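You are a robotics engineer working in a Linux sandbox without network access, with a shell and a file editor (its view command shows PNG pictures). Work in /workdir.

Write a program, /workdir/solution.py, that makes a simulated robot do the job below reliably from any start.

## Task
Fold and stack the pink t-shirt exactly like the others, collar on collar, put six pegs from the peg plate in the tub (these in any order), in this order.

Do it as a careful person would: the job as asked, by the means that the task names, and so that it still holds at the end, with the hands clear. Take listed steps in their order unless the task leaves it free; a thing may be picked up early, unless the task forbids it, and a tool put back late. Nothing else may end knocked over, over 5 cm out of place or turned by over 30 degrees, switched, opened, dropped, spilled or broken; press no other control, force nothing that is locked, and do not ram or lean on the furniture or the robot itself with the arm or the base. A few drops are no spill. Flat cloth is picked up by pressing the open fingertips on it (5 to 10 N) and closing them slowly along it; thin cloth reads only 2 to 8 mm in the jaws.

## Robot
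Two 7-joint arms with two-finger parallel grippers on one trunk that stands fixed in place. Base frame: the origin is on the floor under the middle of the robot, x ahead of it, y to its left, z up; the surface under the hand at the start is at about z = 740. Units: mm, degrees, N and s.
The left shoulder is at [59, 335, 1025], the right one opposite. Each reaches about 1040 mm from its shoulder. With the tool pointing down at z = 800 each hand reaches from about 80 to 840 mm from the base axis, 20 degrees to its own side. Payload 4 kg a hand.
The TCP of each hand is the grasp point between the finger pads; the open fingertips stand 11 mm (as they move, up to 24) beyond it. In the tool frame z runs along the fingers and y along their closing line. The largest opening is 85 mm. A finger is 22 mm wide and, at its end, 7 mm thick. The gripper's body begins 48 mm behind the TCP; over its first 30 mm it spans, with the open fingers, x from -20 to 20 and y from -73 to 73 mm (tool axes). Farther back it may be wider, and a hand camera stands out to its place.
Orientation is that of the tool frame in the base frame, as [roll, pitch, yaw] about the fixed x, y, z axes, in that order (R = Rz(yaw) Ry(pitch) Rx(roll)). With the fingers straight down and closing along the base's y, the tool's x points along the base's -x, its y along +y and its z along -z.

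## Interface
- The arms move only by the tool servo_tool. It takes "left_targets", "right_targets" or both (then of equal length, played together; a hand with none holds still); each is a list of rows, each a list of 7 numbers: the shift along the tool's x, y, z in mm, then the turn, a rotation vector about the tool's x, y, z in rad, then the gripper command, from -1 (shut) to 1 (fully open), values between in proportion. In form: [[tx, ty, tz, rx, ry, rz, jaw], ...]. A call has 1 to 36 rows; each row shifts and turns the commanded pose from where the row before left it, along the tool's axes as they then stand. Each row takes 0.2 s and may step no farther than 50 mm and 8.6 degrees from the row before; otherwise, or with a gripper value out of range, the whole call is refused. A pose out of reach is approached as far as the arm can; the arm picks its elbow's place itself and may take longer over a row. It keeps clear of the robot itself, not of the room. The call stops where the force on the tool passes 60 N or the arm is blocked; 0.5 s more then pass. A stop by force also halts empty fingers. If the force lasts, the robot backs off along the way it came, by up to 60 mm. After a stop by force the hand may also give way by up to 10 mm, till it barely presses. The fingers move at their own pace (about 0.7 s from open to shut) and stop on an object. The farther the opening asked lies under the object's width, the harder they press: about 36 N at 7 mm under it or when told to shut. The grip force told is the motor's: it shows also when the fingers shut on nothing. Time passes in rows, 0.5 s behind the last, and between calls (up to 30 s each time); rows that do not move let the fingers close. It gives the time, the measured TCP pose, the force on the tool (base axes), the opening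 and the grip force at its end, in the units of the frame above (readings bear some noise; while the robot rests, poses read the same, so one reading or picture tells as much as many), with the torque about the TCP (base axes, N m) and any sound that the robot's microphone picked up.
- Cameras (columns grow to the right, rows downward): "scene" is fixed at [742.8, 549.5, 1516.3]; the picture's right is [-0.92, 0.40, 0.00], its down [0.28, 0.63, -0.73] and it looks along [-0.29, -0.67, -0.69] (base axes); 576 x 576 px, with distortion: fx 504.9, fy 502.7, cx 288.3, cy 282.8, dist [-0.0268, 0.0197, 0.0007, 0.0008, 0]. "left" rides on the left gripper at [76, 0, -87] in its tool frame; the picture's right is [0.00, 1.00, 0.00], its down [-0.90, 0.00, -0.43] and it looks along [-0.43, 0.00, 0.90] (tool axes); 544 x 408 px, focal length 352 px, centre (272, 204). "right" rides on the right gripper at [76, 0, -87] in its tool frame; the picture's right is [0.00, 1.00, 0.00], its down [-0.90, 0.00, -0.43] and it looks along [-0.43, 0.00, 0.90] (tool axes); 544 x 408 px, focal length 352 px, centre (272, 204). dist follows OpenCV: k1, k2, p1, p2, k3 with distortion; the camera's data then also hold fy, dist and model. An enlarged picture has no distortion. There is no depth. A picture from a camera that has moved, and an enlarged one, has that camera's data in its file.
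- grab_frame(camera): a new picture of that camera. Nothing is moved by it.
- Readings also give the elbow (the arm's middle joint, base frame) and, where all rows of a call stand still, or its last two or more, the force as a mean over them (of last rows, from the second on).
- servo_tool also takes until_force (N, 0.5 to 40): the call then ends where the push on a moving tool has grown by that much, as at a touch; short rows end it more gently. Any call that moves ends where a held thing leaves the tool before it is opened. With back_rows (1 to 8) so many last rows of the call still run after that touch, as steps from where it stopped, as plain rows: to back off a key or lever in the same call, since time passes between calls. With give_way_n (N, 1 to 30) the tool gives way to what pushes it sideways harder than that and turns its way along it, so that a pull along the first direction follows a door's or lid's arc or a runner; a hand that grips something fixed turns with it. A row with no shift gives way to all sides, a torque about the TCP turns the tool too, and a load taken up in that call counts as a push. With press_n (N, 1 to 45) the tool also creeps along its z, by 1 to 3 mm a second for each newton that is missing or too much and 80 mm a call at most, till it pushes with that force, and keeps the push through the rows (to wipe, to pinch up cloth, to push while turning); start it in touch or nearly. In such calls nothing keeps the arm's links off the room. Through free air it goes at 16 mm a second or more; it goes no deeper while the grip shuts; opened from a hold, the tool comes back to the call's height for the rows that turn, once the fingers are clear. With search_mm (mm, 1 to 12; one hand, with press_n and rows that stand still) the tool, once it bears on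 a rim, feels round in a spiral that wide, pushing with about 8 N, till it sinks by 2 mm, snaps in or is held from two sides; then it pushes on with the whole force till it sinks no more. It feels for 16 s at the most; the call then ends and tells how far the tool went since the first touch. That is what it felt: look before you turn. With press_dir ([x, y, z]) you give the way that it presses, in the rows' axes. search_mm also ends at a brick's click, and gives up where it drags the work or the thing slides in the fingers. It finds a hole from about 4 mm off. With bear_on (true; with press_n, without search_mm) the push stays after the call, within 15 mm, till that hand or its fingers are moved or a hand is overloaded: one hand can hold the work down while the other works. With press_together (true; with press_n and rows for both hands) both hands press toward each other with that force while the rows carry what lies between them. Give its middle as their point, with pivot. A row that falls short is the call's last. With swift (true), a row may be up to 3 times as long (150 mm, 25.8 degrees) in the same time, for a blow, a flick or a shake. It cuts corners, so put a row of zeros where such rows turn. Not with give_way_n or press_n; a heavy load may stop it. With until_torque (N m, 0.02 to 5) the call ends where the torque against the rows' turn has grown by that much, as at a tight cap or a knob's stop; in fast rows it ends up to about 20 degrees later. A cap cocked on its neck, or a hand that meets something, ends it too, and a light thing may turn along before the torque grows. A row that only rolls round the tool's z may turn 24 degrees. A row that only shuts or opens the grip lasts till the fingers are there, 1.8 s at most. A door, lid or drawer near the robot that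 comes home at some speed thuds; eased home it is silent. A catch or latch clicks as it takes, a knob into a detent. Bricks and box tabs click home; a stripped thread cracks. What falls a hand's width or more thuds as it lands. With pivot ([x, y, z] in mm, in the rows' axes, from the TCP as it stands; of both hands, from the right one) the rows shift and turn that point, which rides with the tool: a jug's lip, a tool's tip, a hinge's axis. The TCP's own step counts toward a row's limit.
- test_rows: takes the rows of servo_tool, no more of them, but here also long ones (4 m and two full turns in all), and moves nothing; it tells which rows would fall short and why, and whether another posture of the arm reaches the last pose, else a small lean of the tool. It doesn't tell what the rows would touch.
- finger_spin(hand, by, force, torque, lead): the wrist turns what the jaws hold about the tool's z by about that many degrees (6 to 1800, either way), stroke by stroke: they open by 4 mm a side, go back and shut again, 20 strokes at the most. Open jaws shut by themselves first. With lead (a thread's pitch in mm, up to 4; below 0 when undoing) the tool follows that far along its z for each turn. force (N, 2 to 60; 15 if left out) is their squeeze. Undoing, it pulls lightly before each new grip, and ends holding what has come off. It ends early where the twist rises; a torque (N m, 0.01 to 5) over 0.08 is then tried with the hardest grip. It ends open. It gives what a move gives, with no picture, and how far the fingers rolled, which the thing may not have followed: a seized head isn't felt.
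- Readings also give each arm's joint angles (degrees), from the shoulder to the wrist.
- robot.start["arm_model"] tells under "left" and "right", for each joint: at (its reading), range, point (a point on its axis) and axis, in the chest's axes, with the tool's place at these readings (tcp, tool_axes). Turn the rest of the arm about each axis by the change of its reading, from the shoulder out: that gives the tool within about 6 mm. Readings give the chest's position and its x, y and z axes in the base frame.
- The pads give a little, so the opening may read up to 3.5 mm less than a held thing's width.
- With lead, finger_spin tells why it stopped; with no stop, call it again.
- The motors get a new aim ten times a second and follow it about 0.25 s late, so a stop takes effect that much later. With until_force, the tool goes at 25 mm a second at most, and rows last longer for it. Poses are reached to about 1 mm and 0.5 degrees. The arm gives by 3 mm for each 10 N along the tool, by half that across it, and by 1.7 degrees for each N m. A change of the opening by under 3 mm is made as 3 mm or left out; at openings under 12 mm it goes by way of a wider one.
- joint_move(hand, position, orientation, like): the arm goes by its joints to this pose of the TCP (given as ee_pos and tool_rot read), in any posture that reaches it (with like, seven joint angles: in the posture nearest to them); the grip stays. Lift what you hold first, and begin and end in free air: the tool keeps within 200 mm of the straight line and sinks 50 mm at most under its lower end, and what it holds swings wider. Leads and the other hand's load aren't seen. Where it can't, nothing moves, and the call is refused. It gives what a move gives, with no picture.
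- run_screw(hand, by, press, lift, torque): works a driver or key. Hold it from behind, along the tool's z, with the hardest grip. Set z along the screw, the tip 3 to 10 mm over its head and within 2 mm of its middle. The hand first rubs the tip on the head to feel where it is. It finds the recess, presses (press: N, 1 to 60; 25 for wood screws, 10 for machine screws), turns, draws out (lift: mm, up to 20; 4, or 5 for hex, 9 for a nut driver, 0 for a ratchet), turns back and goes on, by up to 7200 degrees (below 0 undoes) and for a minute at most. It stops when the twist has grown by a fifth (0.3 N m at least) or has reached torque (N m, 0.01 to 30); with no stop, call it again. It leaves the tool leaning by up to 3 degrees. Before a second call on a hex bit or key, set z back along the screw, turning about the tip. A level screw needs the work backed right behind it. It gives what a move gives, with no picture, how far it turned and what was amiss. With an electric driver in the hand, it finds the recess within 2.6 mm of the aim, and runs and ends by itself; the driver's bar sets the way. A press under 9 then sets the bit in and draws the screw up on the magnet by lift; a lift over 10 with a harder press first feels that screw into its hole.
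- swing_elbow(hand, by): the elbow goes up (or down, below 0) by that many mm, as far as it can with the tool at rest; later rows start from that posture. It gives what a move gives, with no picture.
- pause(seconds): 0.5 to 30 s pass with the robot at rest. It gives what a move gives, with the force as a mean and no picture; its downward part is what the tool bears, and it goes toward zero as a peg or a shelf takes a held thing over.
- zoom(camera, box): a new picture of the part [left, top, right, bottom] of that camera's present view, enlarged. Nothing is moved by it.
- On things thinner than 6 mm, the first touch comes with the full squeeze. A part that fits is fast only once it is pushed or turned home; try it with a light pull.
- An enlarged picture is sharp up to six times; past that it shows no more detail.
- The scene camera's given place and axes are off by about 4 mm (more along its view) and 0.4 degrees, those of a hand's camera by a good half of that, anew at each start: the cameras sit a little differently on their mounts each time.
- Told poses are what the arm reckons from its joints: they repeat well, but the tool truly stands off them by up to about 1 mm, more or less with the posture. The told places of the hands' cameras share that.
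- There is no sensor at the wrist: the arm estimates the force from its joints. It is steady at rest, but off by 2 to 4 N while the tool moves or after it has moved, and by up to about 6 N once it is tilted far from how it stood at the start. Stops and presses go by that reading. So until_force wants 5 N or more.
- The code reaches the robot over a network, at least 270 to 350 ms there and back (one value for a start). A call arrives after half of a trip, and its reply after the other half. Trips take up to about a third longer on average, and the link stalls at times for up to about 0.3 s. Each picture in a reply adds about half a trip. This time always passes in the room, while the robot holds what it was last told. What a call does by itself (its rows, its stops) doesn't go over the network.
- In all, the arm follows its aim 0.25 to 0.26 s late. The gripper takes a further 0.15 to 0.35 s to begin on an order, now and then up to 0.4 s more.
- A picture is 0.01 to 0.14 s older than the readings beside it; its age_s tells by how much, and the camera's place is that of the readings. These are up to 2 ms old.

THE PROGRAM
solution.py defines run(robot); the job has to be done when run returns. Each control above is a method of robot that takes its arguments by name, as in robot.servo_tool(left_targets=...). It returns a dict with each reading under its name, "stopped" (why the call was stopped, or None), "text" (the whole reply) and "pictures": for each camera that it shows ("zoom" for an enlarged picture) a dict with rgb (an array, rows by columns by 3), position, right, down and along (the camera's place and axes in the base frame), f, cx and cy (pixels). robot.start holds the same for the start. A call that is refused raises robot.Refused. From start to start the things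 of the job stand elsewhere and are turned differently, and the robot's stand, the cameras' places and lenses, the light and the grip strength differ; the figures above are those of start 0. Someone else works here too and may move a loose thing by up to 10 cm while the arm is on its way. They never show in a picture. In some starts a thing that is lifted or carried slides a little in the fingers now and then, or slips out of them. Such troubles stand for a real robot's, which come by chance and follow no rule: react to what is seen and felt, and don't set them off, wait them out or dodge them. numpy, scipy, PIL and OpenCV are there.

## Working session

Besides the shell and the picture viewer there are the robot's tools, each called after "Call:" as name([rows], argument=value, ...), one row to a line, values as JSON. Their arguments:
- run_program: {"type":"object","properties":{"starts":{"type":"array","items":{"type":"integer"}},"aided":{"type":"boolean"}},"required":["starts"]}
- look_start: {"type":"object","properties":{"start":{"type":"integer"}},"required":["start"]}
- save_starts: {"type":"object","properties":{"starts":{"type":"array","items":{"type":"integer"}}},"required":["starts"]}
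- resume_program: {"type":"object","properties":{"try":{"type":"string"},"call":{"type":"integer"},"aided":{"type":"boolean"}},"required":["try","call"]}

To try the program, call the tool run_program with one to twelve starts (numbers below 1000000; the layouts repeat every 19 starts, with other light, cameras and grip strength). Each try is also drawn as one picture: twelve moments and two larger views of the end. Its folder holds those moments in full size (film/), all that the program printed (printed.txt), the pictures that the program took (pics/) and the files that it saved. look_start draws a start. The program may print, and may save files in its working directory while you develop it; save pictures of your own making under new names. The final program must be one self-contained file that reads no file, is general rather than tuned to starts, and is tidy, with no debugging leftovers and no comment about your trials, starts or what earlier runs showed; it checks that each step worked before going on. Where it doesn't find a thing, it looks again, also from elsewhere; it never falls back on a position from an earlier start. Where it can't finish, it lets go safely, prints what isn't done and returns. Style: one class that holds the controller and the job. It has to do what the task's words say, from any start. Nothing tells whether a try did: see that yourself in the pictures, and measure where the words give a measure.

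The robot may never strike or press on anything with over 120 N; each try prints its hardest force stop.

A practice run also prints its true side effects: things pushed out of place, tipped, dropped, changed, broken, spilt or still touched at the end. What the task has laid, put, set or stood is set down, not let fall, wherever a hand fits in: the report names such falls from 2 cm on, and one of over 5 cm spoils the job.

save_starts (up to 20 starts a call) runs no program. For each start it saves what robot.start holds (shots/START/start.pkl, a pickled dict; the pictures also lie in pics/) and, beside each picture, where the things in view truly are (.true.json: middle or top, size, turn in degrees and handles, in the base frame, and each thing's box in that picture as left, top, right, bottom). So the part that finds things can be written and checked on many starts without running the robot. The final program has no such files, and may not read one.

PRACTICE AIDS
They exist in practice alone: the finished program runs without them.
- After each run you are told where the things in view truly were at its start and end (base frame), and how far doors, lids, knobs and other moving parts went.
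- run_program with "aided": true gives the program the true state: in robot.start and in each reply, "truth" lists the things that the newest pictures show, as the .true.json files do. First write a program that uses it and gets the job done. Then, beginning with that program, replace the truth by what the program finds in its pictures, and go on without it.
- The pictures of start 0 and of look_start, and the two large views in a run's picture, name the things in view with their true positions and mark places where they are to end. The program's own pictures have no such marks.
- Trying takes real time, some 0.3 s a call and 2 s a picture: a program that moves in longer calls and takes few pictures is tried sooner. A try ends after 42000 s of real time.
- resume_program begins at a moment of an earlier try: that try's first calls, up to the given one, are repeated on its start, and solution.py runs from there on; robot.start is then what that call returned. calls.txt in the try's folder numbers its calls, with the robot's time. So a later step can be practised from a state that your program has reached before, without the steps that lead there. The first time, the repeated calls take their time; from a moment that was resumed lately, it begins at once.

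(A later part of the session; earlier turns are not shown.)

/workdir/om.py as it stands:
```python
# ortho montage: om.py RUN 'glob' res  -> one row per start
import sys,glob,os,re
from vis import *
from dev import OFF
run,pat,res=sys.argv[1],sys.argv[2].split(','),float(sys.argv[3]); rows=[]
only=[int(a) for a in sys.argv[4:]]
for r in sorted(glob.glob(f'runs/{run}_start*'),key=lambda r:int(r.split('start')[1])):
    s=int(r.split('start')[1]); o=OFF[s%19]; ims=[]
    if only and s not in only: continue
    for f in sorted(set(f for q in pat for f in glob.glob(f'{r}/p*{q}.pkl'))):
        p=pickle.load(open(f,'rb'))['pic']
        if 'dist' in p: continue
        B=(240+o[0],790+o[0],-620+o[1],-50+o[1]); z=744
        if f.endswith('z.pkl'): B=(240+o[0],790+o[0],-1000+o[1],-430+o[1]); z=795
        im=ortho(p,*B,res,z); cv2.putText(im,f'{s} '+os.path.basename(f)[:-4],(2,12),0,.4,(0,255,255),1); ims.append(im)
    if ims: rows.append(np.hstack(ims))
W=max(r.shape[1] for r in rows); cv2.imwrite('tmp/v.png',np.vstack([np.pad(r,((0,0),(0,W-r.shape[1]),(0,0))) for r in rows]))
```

Call:
run_program(starts=[0,19,38,57,76,95,114,133,152,171,6,11], aided=true)

```text
start 0: the program ran to its end; ended at 174 s after 65 calls; force stops 0; side effects: none; picture: runs/008_start0/film.png
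truly, at the start (base frame, mm): pink t-shirt middle [868.0, -22.0, 772.0], its own corners (two of the hem, then the upper outer ends) [[947.0, -19.0, 741.0], [875.0, -26.0, 741.0], [820.0, 77.0, 741.0], [922.0, -100.0, 741.0]], the middle of its top edge [784.0, 2.0, 745.0], 20% lying open; peg middle [449.0, 68.0, 752.0], turned -159.0 degrees; tub top [640.0, 22.0, 744.0], turned -6.0 degrees; peg middle [443.0, 107.0, 752.0], turned 18.0 degrees; peg middle [497.0, -36.0, 752.0], turned 21.0 degrees; peg middle [476.0, -3.0, 752.0], turned -161.0 degrees; peg middle [470.0, 36.0, 752.0], turned 25.0 degrees; peg middle [422.0, 139.0, 752.0], turned -156.0 degrees; grooved post middle [600.0, 315.0, 829.0], turned -90.0 degrees; grooved post middle [600.0, 365.0, 829.0], turned -90.0 degrees; corner knob middle [520.0, 310.0, 752.0], turned -90.0 degrees; grooved post middle [600.0, 415.0, 829.0], turned -90.0 degrees; peg plate middle [460.0, 52.0, 745.0], turned -159.0 degrees; corner knob middle [520.0, 365.0, 752.0], turned -90.0 degrees; top frame middle [400.0, 320.0, 745.0], turned -90.0 degrees; tub middle [640.0, 22.0, 778.0], turned -6.0 degrees
truly, at the end (base frame, mm): pink t-shirt middle [603.0, -505.0, 778.0], its own corners (two of the hem, then the upper outer ends) [[541.0, -569.0, 742.0], [654.0, -543.0, 741.0], [541.0, -495.0, 782.0], [646.0, -480.0, 759.0]], the middle of its top edge [602.0, -468.0, 741.0], 15% lying open; peg middle [449.0, 68.0, 752.0], turned -159.0 degrees; tub top [640.0, 22.0, 744.0], turned -6.0 degrees; peg middle [443.0, 107.0, 752.0], turned 18.0 degrees; peg middle [497.0, -36.0, 752.0], turned 21.0 degrees; peg middle [476.0, -3.0, 752.0], turned -161.0 degrees; peg middle [470.0, 36.0, 752.0], turned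 25.0 degrees; peg middle [422.0, 139.0, 752.0], turned -156.0 degrees; folded blue t-shirt middle [487.0, -738.0, 775.0], turned -62.0 degrees; grooved post middle [600.0, 315.0, 829.0], turned -90.0 degrees; folded yellow t-shirt middle [493.0, -734.0, 754.0], turned -65.0 degrees; grooved post middle [600.0, 365.0, 829.0], turned -90.0 degrees; clothes tray middle [490.0, -732.0, 746.0], turned -64.0 degrees; grooved post middle [600.0, 415.0, 829.0], turned -90.0 degrees; top frame middle [400.0, 320.0, 745.0], turned -90.0 degrees; corner knob middle [520.0, 310.0, 752.0], turned -90.0 degrees

start 19: the program ran to its end; ended at 179 s after 65 calls; force stops 0; side effects: none; picture: runs/008_start19/film.png
truly, at the start (base frame, mm): pink t-shirt middle [868.0, -22.0, 772.0], its own corners (two of the hem, then the upper outer ends) [[947.0, -19.0, 741.0], [875.0, -26.0, 741.0], [820.0, 78.0, 741.0], [922.0, -100.0, 741.0]], the middle of its top edge [784.0, 2.0, 745.0], 20% lying open; peg middle [449.0, 68.0, 752.0], turned -159.0 degrees; tub top [640.0, 22.0, 744.0], turned -6.0 degrees; peg middle [443.0, 107.0, 752.0], turned 18.0 degrees; peg middle [497.0, -35.0, 752.0], turned 21.0 degrees; peg middle [476.0, -3.0, 752.0], turned -161.0 degrees; peg middle [470.0, 36.0, 752.0], turned 25.0 degrees; peg middle [422.0, 140.0, 752.0], turned -156.0 degrees; grooved post middle [600.0, 315.0, 829.0], turned -90.0 degrees; grooved post middle [600.0, 365.0, 829.0], turned -90.0 degrees; top frame middle [400.0, 320.0, 745.0], turned -90.0 degrees; corner knob middle [520.0, 310.0, 752.0], turned -90.0 degrees; tub middle [640.0, 22.0, 778.0], turned -6.0 degrees; peg plate middle [460.0, 52.0, 745.0], turned -159.0 degrees;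 grooved post middle [600.0, 415.0, 829.0], turned -90.0 degrees; corner knob middle [520.0, 365.0, 752.0], turned -90.0 degrees
truly, at the end (base frame, mm): pink t-shirt middle [616.0, -494.0, 777.0], its own corners (two of the hem, then the upper outer ends) [[612.0, -503.0, 743.0], [677.0, -513.0, 742.0], [549.0, -502.0, 758.0], [652.0, -488.0, 741.0]], the middle of its top edge [598.0, -484.0, 742.0], 15% lying open; peg middle [449.0, 68.0, 752.0], turned -159.0 degrees; tub top [640.0, 22.0, 744.0], turned -6.0 degrees; peg middle [443.0, 107.0, 752.0], turned 18.0 degrees; peg middle [497.0, -35.0, 752.0], turned 21.0 degrees; peg middle [476.0, -3.0, 752.0], turned -161.0 degrees; peg middle [470.0, 36.0, 752.0], turned 25.0 degrees; peg middle [422.0, 140.0, 752.0], turned -156.0 degrees; grooved post middle [600.0, 315.0, 829.0], turned -90.0 degrees; folded blue t-shirt middle [487.0, -738.0, 775.0], turned -62.0 degrees; grooved post middle [600.0, 365.0, 829.0], turned -90.0 degrees; folded yellow t-shirt middle [494.0, -734.0, 754.0], turned -65.0 degrees; grooved post middle [600.0, 415.0, 829.0], turned -90.0 degrees; clothes tray middle [490.0, -732.0, 746.0], turned -64.0 degrees; top frame middle [400.0, 320.0, 745.0], turned -90.0 degrees; corner knob middle [520.0, 310.0, 752.0], turned -90.0 degrees

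start 38: the program ran to its end; ended at 193 s after 67 calls; force stops 0; side effects: none; picture: runs/008_start38/film.png
truly, at the start (base frame, mm): pink t-shirt middle [868.0, -22.0, 772.0], its own corners (two of the hem, then the upper outer ends) [[947.0, -19.0, 741.0], [875.0, -26.0, 741.0], [820.0, 78.0, 741.0], [922.0, -100.0, 741.0]], the middle of its top edge [784.0, 2.0, 745.0], 20% lying open; peg middle [449.0, 68.0, 752.0], turned -159.0 degrees; peg middle [443.0, 107.0, 752.0], turned 18.0 degrees; peg middle [497.0, -35.0, 752.0], turned 21.0 degrees; peg middle [476.0, -3.0, 752.0], turned -161.0 degrees; peg middle [470.0, 36.0, 752.0], turned 25.0 degrees; peg middle [422.0, 140.0, 752.0], turned -156.0 degrees; grooved post middle [600.0, 315.0, 829.0], turned -90.0 degrees; grooved post middle [600.0, 365.0, 829.0], turned -90.0 degrees; grooved post middle [600.0, 415.0, 829.0], turned -90.0 degrees; corner knob middle [520.0, 310.0, 752.0], turned -90.0 degrees; corner knob middle [520.0, 365.0, 752.0], turned -90.0 degrees; top frame middle [400.0, 320.0, 745.0], turned -90.0 degrees; corner knob middle [520.0, 420.0, 752.0], turned -90.0 degrees; tub middle [640.0, 22.0, 778.0], turned -6.0 degrees; peg plate middle [460.0, 52.0, 745.0], turned -159.0 degrees
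truly, at the end (base frame, mm): pink t-shirt middle [525.0, -716.0, 796.0], its own corners (two of the hem, then the upper outer ends) [[525.0, -733.0, 831.0], [541.0, -624.0, 797.0], [578.0, -555.0, 765.0], [568.0, -798.0, 758.0]], the middle of its top edge [591.0, -644.0, 779.0], 29% lying open; peg middle [449.0, 68.0, 752.0], turned -159.0 degrees; peg middle [443.0, 107.0, 752.0], turned 18.0 degrees; peg middle [497.0, -35.0, 752.0], turned 21.0 degrees; peg middle [476.0, -3.0, 752.0], turned -161.0 degrees; peg middle [470.0, 36.0, 752.0], turned 25.0 degrees; peg middle [422.0, 140.0, 752.0], turned -156.0 degrees; folded blue t-shirt middle [475.0, -681.0, 775.0], turned -62.0 degrees; clothes tray middle [485.0, -700.0, 746.0], turned -63.0 degrees; grooved post middle [600.0, 315.0, 829.0], turned -90.0 degrees; grooved post middle [600.0, 365.0, 829.0], turned -90.0 degrees; grooved post middle [600.0, 415.0, 829.0], turned -90.0 degrees; corner knob middle [520.0, 310.0, 752.0], turned -90.0 degrees; top frame middle [400.0, 320.0, 745.0], turned -90.0 degrees; corner knob middle [520.0, 365.0, 752.0], turned -90.0 degrees; corner knob middle [520.0, 420.0, 752.0], turned -90.0 degrees

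start 57: the program ran to its end; ended at 192 s after 65 calls; force stops 0; side effects: none; picture: runs/008_start57/film.png
truly, at the start (base frame, mm): pink t-shirt middle [868.0, -22.0, 772.0], its own corners (two of the hem, then the upper outer ends) [[947.0, -19.0, 741.0], [875.0, -26.0, 741.0], [820.0, 78.0, 741.0], [922.0, -100.0, 741.0]], the middle of its top edge [784.0, 2.0, 745.0], 20% lying open; peg middle [449.0, 68.0, 752.0], turned -159.0 degrees; tub top [640.0, 22.0, 744.0], turned -6.0 degrees; peg middle [443.0, 107.0, 752.0], turned 18.0 degrees; peg middle [497.0, -35.0, 752.0], turned 21.0 degrees; peg middle [476.0, -3.0, 752.0], turned -161.0 degrees; peg middle [470.0, 36.0, 752.0], turned 25.0 degrees; peg middle [422.0, 140.0, 752.0], turned -156.0 degrees; grooved post middle [600.0, 315.0, 829.0], turned -90.0 degrees; grooved post middle [600.0, 365.0, 829.0], turned -90.0 degrees; corner knob middle [520.0, 310.0, 752.0], turned -90.0 degrees; grooved post middle [600.0, 415.0, 829.0], turned -90.0 degrees; corner knob middle [520.0, 365.0, 752.0], turned -90.0 degrees; top frame middle [400.0, 320.0, 745.0], turned -90.0 degrees; corner knob middle [520.0, 420.0, 752.0], turned -90.0 degrees; peg plate middle [460.0, 52.0, 745.0], turned -159.0 degrees
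truly, at the end (base frame, mm): pink t-shirt middle [462.0, -759.0, 805.0], its own corners (two of the hem, then the upper outer ends) [[514.0, -633.0, 794.0], [592.0, -739.0, 792.0], [452.0, -815.0, 808.0], [468.0, -801.0, 798.0]], the middle of its top edge [547.0, -725.0, 822.0], 23% lying open; peg middle [449.0, 68.0, 752.0], turned -159.0 degrees; tub top [640.0, 22.0, 744.0], turned -6.0 degrees; peg middle [443.0, 107.0, 752.0], turned 18.0 degrees; peg middle [497.0, -35.0, 752.0], turned 21.0 degrees; peg middle [476.0, -3.0, 752.0], turned -161.0 degrees; peg middle [470.0, 36.0, 752.0], turned 25.0 degrees; peg middle [422.0, 140.0, 752.0], turned -156.0 degrees; folded blue t-shirt middle [487.0, -738.0, 775.0], turned -62.0 degrees; folded yellow t-shirt middle [494.0, -734.0, 754.0], turned -65.0 degrees; clothes tray middle [490.0, -732.0, 746.0], turned -64.0 degrees; grooved post middle [600.0, 315.0, 829.0], turned -90.0 degrees; grooved post middle [600.0, 365.0, 829.0], turned -90.0 degrees; grooved post middle [600.0, 415.0, 829.0], turned -90.0 degrees; top frame middle [400.0, 320.0, 745.0], turned -90.0 degrees; corner knob middle [520.0, 310.0, 752.0], turned -90.0 degrees

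start 76: the program ran to its end; ended at 171 s after 62 calls; force stops 0; side effects: none; picture: runs/008_start76/film.png
truly, at the start (base frame, mm): pink t-shirt middle [868.0, -22.0, 772.0], its own corners (two of the hem, then the upper outer ends) [[947.0, -19.0, 741.0], [875.0, -26.0, 741.0], [820.0, 77.0, 741.0], [922.0, -100.0, 741.0]], the middle of its top edge [784.0, 2.0, 745.0], 20% lying open; peg middle [449.0, 68.0, 752.0], turned -159.0 degrees; tub top [640.0, 22.0, 744.0], turned -6.0 degrees; peg middle [443.0, 107.0, 752.0], turned 18.0 degrees; peg middle [497.0, -36.0, 752.0], turned 21.0 degrees; peg middle [476.0, -3.0, 752.0], turned -161.0 degrees; peg middle [470.0, 36.0, 752.0], turned 25.0 degrees; peg middle [422.0, 139.0, 752.0], turned -156.0 degrees; grooved post middle [600.0, 315.0, 829.0], turned -90.0 degrees; tub middle [640.0, 22.0, 778.0], turned -6.0 degrees; top frame middle [400.0, 320.0, 745.0], turned -90.0 degrees; grooved post middle [600.0, 365.0, 829.0], turned -90.0 degrees; peg plate middle [460.0, 52.0, 745.0], turned -159.0 degrees; corner knob middle [520.0, 310.0, 752.0], turned -90.0 degrees; corner knob middle [520.0, 365.0, 752.0], turned -90.0 degrees; grooved post middle [600.0, 415.0, 829.0], turned -90.0 degrees
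truly, at the end (base frame, mm): pink t-shirt middle [490.0, -735.0, 810.0], its own corners (two of the hem, then the upper outer ends) [[518.0, -713.0, 787.0], [530.0, -748.0, 791.0], [520.0, -670.0, 799.0], [549.0, -729.0, 801.0]], the middle of its top edge [578.0, -709.0, 795.0], 22% lying open; peg middle [449.0, 68.0, 752.0], turned -159.0 degrees; tub top [643.0, 27.0, 744.0], turned -6.0 degrees; peg middle [443.0, 107.0, 752.0], turned 18.0 degrees; peg middle [497.0, -36.0, 752.0], turned 21.0 degrees; peg middle [476.0, -3.0, 752.0], turned -161.0 degrees; peg middle [470.0, 36.0, 752.0], turned 25.0 degrees; peg middle [422.0, 139.0, 752.0], turned -156.0 degrees; folded blue t-shirt middle [487.0, -738.0, 775.0], turned -62.0 degrees; folded yellow t-shirt middle [493.0, -734.0, 754.0], turned -65.0 degrees; clothes tray middle [490.0, -732.0, 746.0], turned -64.0 degrees; grooved post middle [600.0, 315.0, 829.0], turned -90.0 degrees; grooved post middle [600.0, 365.0, 829.0], turned -90.0 degrees; grooved post middle [600.0, 415.0, 829.0], turned -90.0 degrees; top frame middle [400.0, 320.0, 745.0], turned -90.0 degrees; corner knob middle [520.0, 310.0, 752.0], turned -90.0 degrees

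start 95: the program ran to its end; ended at 165 s after 57 calls; force stops 0; side effects: none; picture: runs/008_start95/film.png
truly, at the start (base frame, mm): pink t-shirt middle [868.0, -22.0, 772.0], its own corners (two of the hem, then the upper outer ends) [[947.0, -19.0, 741.0], [875.0, -26.0, 741.0], [820.0, 77.0, 741.0], [922.0, -100.0, 741.0]], the middle of its top edge [784.0, 2.0, 745.0], 20% lying open; peg middle [449.0, 68.0, 752.0], turned -159.0 degrees; tub top [640.0, 22.0, 744.0], turned -6.0 degrees; peg middle [443.0, 107.0, 752.0], turned 18.0 degrees; peg middle [497.0, -36.0, 752.0], turned 21.0 degrees; peg middle [476.0, -3.0, 752.0], turned -161.0 degrees; peg middle [470.0, 36.0, 752.0], turned 25.0 degrees; peg middle [422.0, 139.0, 752.0], turned -156.0 degrees; grooved post middle [600.0, 315.0, 829.0], turned -90.0 degrees; peg plate middle [460.0, 52.0, 745.0], turned -159.0 degrees; grooved post middle [600.0, 365.0, 829.0], turned -90.0 degrees; corner knob middle [520.0, 310.0, 752.0], turned -90.0 degrees; top frame middle [400.0, 320.0, 745.0], turned -90.0 degrees; corner knob middle [520.0, 365.0, 752.0], turned -90.0 degrees; grooved post middle [600.0, 415.0, 829.0], turned -90.0 degrees; tub middle [640.0, 22.0, 778.0], turned -6.0 degrees
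truly, at the end (base frame, mm): pink t-shirt middle [520.0, -546.0, 769.0], its own corners (two of the hem, then the upper outer ends) [[554.0, -568.0, 762.0], [527.0, -575.0, 751.0], [477.0, -557.0, 760.0], [503.0, -607.0, 753.0]], the middle of its top edge [507.0, -488.0, 762.0], 16% lying open; peg middle [449.0, 68.0, 752.0], turned -159.0 degrees; tub top [640.0, 22.0, 744.0], turned -6.0 degrees; peg middle [443.0, 107.0, 752.0], turned 18.0 degrees; peg middle [497.0, -36.0, 752.0], turned 21.0 degrees; peg middle [476.0, -3.0, 752.0], turned -161.0 degrees; peg middle [470.0, 36.0, 752.0], turned 25.0 degrees; peg middle [422.0, 139.0, 752.0], turned -156.0 degrees; folded blue t-shirt middle [487.0, -738.0, 775.0], turned -62.0 degrees; folded yellow t-shirt middle [494.0, -734.0, 754.0], turned -65.0 degrees; grooved post middle [600.0, 315.0, 829.0], turned -90.0 degrees; clothes tray middle [490.0, -732.0, 746.0], turned -64.0 degrees; grooved post middle [600.0, 365.0, 829.0], turned -90.0 degrees; grooved post middle [600.0, 415.0, 829.0], turned -90.0 degrees; top frame middle [400.0, 320.0, 745.0], turned -90.0 degrees; corner knob middle [520.0, 310.0, 752.0], turned -90.0 degrees

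start 114: the program ran to its end; ended at 166 s after 60 calls; force stops 0; side effects: none; picture: runs/008_start114/film.png
truly, at the start (base frame, mm): pink t-shirt middle [868.0, -22.0, 772.0], its own corners (two of the hem, then the upper outer ends) [[947.0, -19.0, 741.0], [875.0, -26.0, 741.0], [820.0, 78.0, 741.0], [922.0, -100.0, 741.0]], the middle of its top edge [784.0, 2.0, 745.0], 20% lying open; peg middle [449.0, 68.0, 752.0], turned -159.0 degrees; peg middle [443.0, 107.0, 752.0], turned 18.0 degrees; peg middle [497.0, -35.0, 752.0], turned 21.0 degrees; peg middle [476.0, -3.0, 752.0], turned -161.0 degrees; peg middle [470.0, 36.0, 752.0], turned 25.0 degrees; peg middle [422.0, 140.0, 752.0], turned -156.0 degrees; grooved post middle [600.0, 315.0, 829.0], turned -90.0 degrees; grooved post middle [600.0, 365.0, 829.0], turned -90.0 degrees; grooved post middle [600.0, 415.0, 829.0], turned -90.0 degrees; corner knob middle [520.0, 310.0, 752.0], turned -90.0 degrees; corner knob middle [520.0, 365.0, 752.0], turned -90.0 degrees; top frame middle [400.0, 320.0, 745.0], turned -90.0 degrees; corner knob middle [520.0, 420.0, 752.0], turned -90.0 degrees; peg plate middle [460.0, 52.0, 745.0], turned -159.0 degrees; tub middle [640.0, 22.0, 778.0], turned -6.0 degrees
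truly, at the end (base frame, mm): pink t-shirt middle [461.0, -757.0, 804.0], its own corners (two of the hem, then the upper outer ends) [[571.0, -663.0, 799.0], [606.0, -743.0, 818.0], [420.0, -723.0, 805.0], [479.0, -782.0, 799.0]], the middle of its top edge [529.0, -732.0, 816.0], 23% lying open; peg middle [449.0, 68.0, 752.0], turned -159.0 degrees; peg middle [443.0, 107.0, 752.0], turned 18.0 degrees; peg middle [497.0, -35.0, 752.0], turned 21.0 degrees; peg middle [476.0, -3.0, 752.0], turned -161.0 degrees; peg middle [470.0, 36.0, 752.0], turned 25.0 degrees; peg middle [422.0, 140.0, 752.0], turned -156.0 degrees; folded blue t-shirt middle [487.0, -738.0, 775.0], turned -62.0 degrees; folded yellow t-shirt middle [494.0, -734.0, 754.0], turned -65.0 degrees; clothes tray middle [490.0, -732.0, 746.0], turned -64.0 degrees; grooved post middle [600.0, 315.0, 829.0], turned -90.0 degrees; grooved post middle [600.0, 365.0, 829.0], turned -90.0 degrees; grooved post middle [600.0, 415.0, 829.0], turned -90.0 degrees; top frame middle [400.0, 320.0, 745.0], turned -90.0 degrees; corner knob middle [520.0, 310.0, 752.0], turned -90.0 degrees; corner knob middle [520.0, 365.0, 752.0], turned -90.0 degrees

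start 133: the program ran to its end; ended at 158 s after 59 calls; force stops 0; side effects: none; picture: runs/008_start133/film.png
truly, at the start (base frame, mm): pink t-shirt middle [868.0, -22.0, 772.0], its own corners (two of the hem, then the upper outer ends) [[947.0, -19.0, 741.0], [875.0, -26.0, 741.0], [820.0, 78.0, 741.0], [922.0, -100.0, 741.0]], the middle of its top edge [784.0, 2.0, 745.0], 20% lying open; peg middle [449.0, 68.0, 752.0], turned -159.0 degrees; peg middle [443.0, 107.0, 752.0], turned 18.0 degrees; peg middle [497.0, -35.0, 752.0], turned 21.0 degrees; peg middle [476.0, -3.0, 752.0], turned -161.0 degrees; peg middle [470.0, 36.0, 752.0], turned 25.0 degrees; peg middle [422.0, 140.0, 752.0], turned -156.0 degrees; grooved post middle [600.0, 315.0, 829.0], turned -90.0 degrees; grooved post middle [600.0, 365.0, 829.0], turned -90.0 degrees; corner knob middle [520.0, 310.0, 752.0], turned -90.0 degrees; grooved post middle [600.0, 415.0, 829.0], turned -90.0 degrees; corner knob middle [520.0, 365.0, 752.0], turned -90.0 degrees; top frame middle [400.0, 320.0, 745.0], turned -90.0 degrees; corner knob middle [520.0, 420.0, 752.0], turned -90.0 degrees; peg plate middle [460.0, 52.0, 745.0], turned -159.0 degrees; tub middle [640.0, 22.0, 778.0], turned -6.0 degrees
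truly, at the end (base frame, mm): pink t-shirt middle [431.0, -485.0, 755.0], its own corners (two of the hem, then the upper outer ends) [[595.0, -545.0, 743.0], [460.0, -392.0, 742.0], [506.0, -487.0, 741.0], [305.0, -590.0, 752.0]], the middle of its top edge [485.0, -565.0, 742.0], 33% lying open; peg middle [449.0, 68.0, 752.0], turned -159.0 degrees; peg middle [443.0, 107.0, 752.0], turned 18.0 degrees; peg middle [497.0, -35.0, 752.0], turned 21.0 degrees; peg middle [476.0, -3.0, 752.0], turned -161.0 degrees; peg middle [470.0, 36.0, 752.0], turned 25.0 degrees; peg middle [422.0, 140.0, 752.0], turned -156.0 degrees; folded blue t-shirt middle [475.0, -724.0, 775.0], turned -61.0 degrees; folded yellow t-shirt middle [481.0, -720.0, 754.0], turned -64.0 degrees; clothes tray middle [477.0, -718.0, 746.0], turned -63.0 degrees; grooved post middle [600.0, 315.0, 829.0], turned -90.0 degrees; grooved post middle [600.0, 365.0, 829.0], turned -90.0 degrees; grooved post middle [600.0, 415.0, 829.0], turned -90.0 degrees; top frame middle [400.0, 320.0, 745.0], turned -90.0 degrees; corner knob middle [520.0, 310.0, 752.0], turned -90.0 degrees; corner knob middle [520.0, 365.0, 752.0], turned -90.0 degrees

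start 152: the program ran to its end; ended at 175 s after 65 calls; force stops 0; side effects: none; picture: runs/008_start152/film.png
truly, at the start (base frame, mm): pink t-shirt middle [868.0, -22.0, 772.0], its own corners (two of the hem, then the upper outer ends) [[947.0, -19.0, 741.0], [875.0, -26.0, 741.0], [820.0, 78.0, 741.0], [922.0, -100.0, 741.0]], the middle of its top edge [784.0, 2.0, 745.0], 20% lying open; peg middle [449.0, 68.0, 752.0], turned -159.0 degrees; tub top [640.0, 22.0, 744.0], turned -6.0 degrees; peg middle [443.0, 107.0, 752.0], turned 18.0 degrees; peg middle [497.0, -35.0, 752.0], turned 21.0 degrees; peg middle [476.0, -3.0, 752.0], turned -161.0 degrees; peg middle [470.0, 36.0, 752.0], turned 25.0 degrees; peg middle [422.0, 140.0, 752.0], turned -156.0 degrees; grooved post middle [600.0, 315.0, 829.0], turned -90.0 degrees; grooved post middle [600.0, 365.0, 829.0], turned -90.0 degrees; corner knob middle [520.0, 310.0, 752.0], turned -90.0 degrees; grooved post middle [600.0, 415.0, 829.0], turned -90.0 degrees; corner knob middle [520.0, 365.0, 752.0], turned -90.0 degrees; top frame middle [400.0, 320.0, 745.0], turned -90.0 degrees; corner knob middle [520.0, 420.0, 752.0], turned -90.0 degrees; peg plate middle [460.0, 52.0, 745.0], turned -159.0 degrees
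truly, at the end (base frame, mm): pink t-shirt middle [612.0, -499.0, 773.0], its own corners (two of the hem, then the upper outer ends) [[640.0, -524.0, 741.0], [725.0, -489.0, 741.0], [541.0, -480.0, 761.0], [656.0, -490.0, 760.0]], the middle of its top edge [632.0, -488.0, 742.0], 17% lying open; peg middle [449.0, 68.0, 752.0], turned -159.0 degrees; tub top [640.0, 22.0, 744.0], turned -6.0 degrees; peg middle [443.0, 107.0, 752.0], turned 18.0 degrees; peg middle [497.0, -35.0, 752.0], turned 21.0 degrees; peg middle [476.0, -3.0, 752.0], turned -161.0 degrees; peg middle [470.0, 36.0, 752.0], turned 25.0 degrees; peg middle [422.0, 140.0, 752.0], turned -156.0 degrees; folded blue t-shirt middle [487.0, -738.0, 775.0], turned -62.0 degrees; grooved post middle [600.0, 315.0, 829.0], turned -90.0 degrees; grooved post middle [600.0, 365.0, 829.0], turned -90.0 degrees; folded yellow t-shirt middle [494.0, -734.0, 754.0], turned -65.0 degrees; clothes tray middle [490.0, -732.0, 746.0], turned -64.0 degrees; grooved post middle [600.0, 415.0, 829.0], turned -90.0 degrees; top frame middle [400.0, 320.0, 745.0], turned -90.0 degrees; corner knob middle [520.0, 310.0, 752.0], turned -90.0 degrees

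start 171: the program ran to its end; ended at 169 s after 62 calls; force stops 0; side effects: none; picture: runs/008_start171/film.png
truly, at the start (base frame, mm): pink t-shirt middle [868.0, -22.0, 772.0], its own corners (two of the hem, then the upper outer ends) [[947.0, -19.0, 741.0], [875.0, -26.0, 741.0], [820.0, 78.0, 741.0], [922.0, -100.0, 741.0]], the middle of its top edge [784.0, 2.0, 745.0], 20% lying open; peg middle [449.0, 68.0, 752.0], turned -159.0 degrees; peg middle [443.0, 107.0, 752.0], turned 18.0 degrees; peg middle [497.0, -35.0, 752.0], turned 21.0 degrees; peg middle [476.0, -3.0, 752.0], turned -161.0 degrees; peg middle [470.0, 36.0, 752.0], turned 25.0 degrees; peg middle [422.0, 140.0, 752.0], turned -156.0 degrees; grooved post middle [600.0, 315.0, 829.0], turned -90.0 degrees; grooved post middle [600.0, 365.0, 829.0], turned -90.0 degrees; corner knob middle [520.0, 310.0, 752.0], turned -90.0 degrees; grooved post middle [600.0, 415.0, 829.0], turned -90.0 degrees; top frame middle [400.0, 320.0, 745.0], turned -90.0 degrees; corner knob middle [520.0, 365.0, 752.0], turned -90.0 degrees; corner knob middle [520.0, 420.0, 752.0], turned -90.0 degrees; peg plate middle [460.0, 52.0, 745.0], turned -159.0 degrees; tub middle [640.0, 22.0, 778.0], turned -6.0 degrees
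truly, at the end (base frame, mm): pink t-shirt middle [581.0, -330.0, 755.0], its own corners (two of the hem, then the upper outer ends) [[662.0, -354.0, 747.0], [705.0, -318.0, 742.0], [592.0, -303.0, 757.0], [551.0, -372.0, 756.0]], the middle of its top edge [686.0, -323.0, 742.0], 24% lying open; peg middle [449.0, 68.0, 752.0], turned -159.0 degrees; peg middle [443.0, 107.0, 752.0], turned 18.0 degrees; peg middle [497.0, -35.0, 752.0], turned 21.0 degrees; peg middle [476.0, -3.0, 752.0], turned -161.0 degrees; peg middle [470.0, 36.0, 752.0], turned 25.0 degrees; peg middle [422.0, 140.0, 752.0], turned -156.0 degrees; folded blue t-shirt middle [487.0, -738.0, 775.0], turned -62.0 degrees; folded yellow t-shirt middle [494.0, -734.0, 754.0], turned -65.0 degrees; clothes tray middle [490.0, -732.0, 746.0], turned -64.0 degrees; grooved post middle [600.0, 315.0, 829.0], turned -90.0 degrees; grooved post middle [600.0, 365.0, 829.0], turned -90.0 degrees; grooved post middle [600.0, 415.0, 829.0], turned -90.0 degrees; top frame middle [400.0, 320.0, 745.0], turned -90.0 degrees; corner knob middle [520.0, 310.0, 752.0], turned -90.0 degrees; corner knob middle [520.0, 365.0, 752.0], turned -90.0 degrees

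start 6: the program ran to its end; ended at 145 s after 55 calls; force stops 0; side effects: peg tub was pushed out of place; picture: runs/008_start6/film.png
truly, at the start (base frame, mm): pink t-shirt middle [934.0, -155.0, 772.0], its own corners (two of the hem, then the upper outer ends) [[1012.0, -140.0, 741.0], [941.0, -158.0, 741.0], [872.0, -64.0, 741.0], [999.0, -224.0, 741.0]], the middle of its top edge [848.0, -144.0, 745.0], 21% lying open; peg middle [468.0, -137.0, 752.0], turned -1.0 degrees; peg middle [461.0, -213.0, 752.0], turned -5.0 degrees; peg middle [456.0, -174.0, 752.0], turned 173.0 degrees; peg middle [475.0, -61.0, 752.0], turned -8.0 degrees; peg middle [470.0, -23.0, 752.0], turned 178.0 degrees; peg middle [463.0, -98.0, 752.0], turned 175.0 degrees; top frame middle [500.0, 170.0, 745.0], turned -90.0 degrees; grooved post middle [700.0, 165.0, 829.0], turned -90.0 degrees; corner knob middle [620.0, 160.0, 752.0], turned -90.0 degrees; peg plate middle [465.0, -118.0, 745.0], turned 175.0 degrees; grooved post middle [700.0, 215.0, 829.0], turned -90.0 degrees; corner knob middle [620.0, 215.0, 752.0], turned -90.0 degrees; grooved post middle [700.0, 265.0, 829.0], turned -90.0 degrees; corner knob middle [620.0, 270.0, 752.0], turned -90.0 degrees
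truly, at the end (base frame, mm): pink t-shirt middle [638.0, -433.0, 754.0], its own corners (two of the hem, then the upper outer ends) [[721.0, -464.0, 747.0], [635.0, -470.0, 777.0], [639.0, -268.0, 760.0], [648.0, -396.0, 751.0]], the middle of its top edge [757.0, -416.0, 742.0], 33% lying open; peg middle [466.0, -137.0, 752.0], turned -2.0 degrees; tub top [710.0, -254.0, 744.0], turned 17.0 degrees; peg middle [465.0, -204.0, 752.0], turned -31.0 degrees; peg middle [454.0, -174.0, 752.0], turned 172.0 degrees; peg middle [474.0, -62.0, 752.0], turned -9.0 degrees; peg middle [469.0, -23.0, 752.0], turned 177.0 degrees; peg middle [462.0, -99.0, 752.0], turned 174.0 degrees; top frame middle [500.0, 170.0, 745.0], turned -90.0 degrees; grooved post middle [700.0, 265.0, 829.0], turned -90.0 degrees; grooved post middle [700.0, 215.0, 829.0], turned -90.0 degrees; grooved post middle [700.0, 165.0, 829.0], turned -90.0 degrees; corner knob middle [620.0, 270.0, 752.0], turned -90.0 degrees; corner knob middle [620.0, 215.0, 752.0], turned -90.0 degrees

start 11: the program ran to its end; ended at 60 s after 34 calls; force stops 0; side effects: none; picture: runs/008_start11/film.png
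truly, at the start (base frame, mm): pink t-shirt middle [843.0, -287.0, 772.0], its own corners (two of the hem, then the upper outer ends) [[919.0, -264.0, 741.0], [851.0, -289.0, 741.0], [772.0, -202.0, 741.0], [914.0, -349.0, 741.0]], the middle of its top edge [756.0, -284.0, 745.0], 20% lying open; peg middle [405.0, -319.0, 752.0], turned 13.0 degrees; tub top [635.0, -279.0, 744.0], turned -5.0 degrees; peg middle [391.0, -244.0, 752.0], turned 10.0 degrees; peg middle [362.0, -134.0, 752.0], turned -170.0 degrees; peg middle [376.0, -208.0, 752.0], turned -166.0 degrees; peg middle [390.0, -283.0, 752.0], turned -173.0 degrees; peg middle [377.0, -169.0, 752.0], turned 8.0 degrees; grooved post middle [600.0, 65.0, 829.0], turned -90.0 degrees; grooved post middle [600.0, 115.0, 829.0], turned -90.0 degrees; grooved post middle [600.0, 165.0, 829.0], turned -90.0 degrees; corner knob middle [520.0, 60.0, 752.0], turned -90.0 degrees; corner knob middle [520.0, 115.0, 752.0], turned -90.0 degrees; top frame middle [400.0, 70.0, 745.0], turned -90.0 degrees; corner knob middle [520.0, 170.0, 752.0], turned -90.0 degrees; folded blue t-shirt middle [468.0, -902.0, 775.0], turned -66.0 degrees
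truly, at the end (base frame, mm): pink t-shirt middle [843.0, -287.0, 772.0], its own corners (two of the hem, then the upper outer ends) [[919.0, -264.0, 741.0], [851.0, -289.0, 741.0], [772.0, -202.0, 741.0], [914.0, -349.0, 741.0]], the middle of its top edge [756.0, -284.0, 745.0], 20% lying open; peg middle [405.0, -319.0, 752.0], turned 13.0 degrees; tub top [635.0, -279.0, 744.0], turned -5.0 degrees; peg middle [391.0, -244.0, 752.0], turned 10.0 degrees; peg middle [362.0, -134.0, 752.0], turned -170.0 degrees; peg middle [376.0, -208.0, 752.0], turned -166.0 degrees; peg middle [390.0, -283.0, 752.0], turned -173.0 degrees; peg middle [377.0, -169.0, 752.0], turned 8.0 degrees; grooved post middle [600.0, 65.0, 829.0], turned -90.0 degrees; grooved post middle [600.0, 115.0, 829.0], turned -90.0 degrees; grooved post middle [600.0, 165.0, 829.0], turned -90.0 degrees; corner knob middle [520.0, 60.0, 752.0], turned -90.0 degrees; corner knob middle [520.0, 115.0, 752.0], turned -90.0 degrees; top frame middle [400.0, 70.0, 745.0], turned -90.0 degrees; corner knob middle [520.0, 170.0, 752.0], turned -90.0 degrees
EXC
```

```bash
cd /workdir && python3 om.py 008 'b,c,d,e,f,z' 2.6 0 19 38 57 76 && cp tmp/v.png tmp/v1.png && python3 om.py 008 'b,c,d,e,f,z' 2.6 95 114 133 152 171 6
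```

```text
(no output)
```

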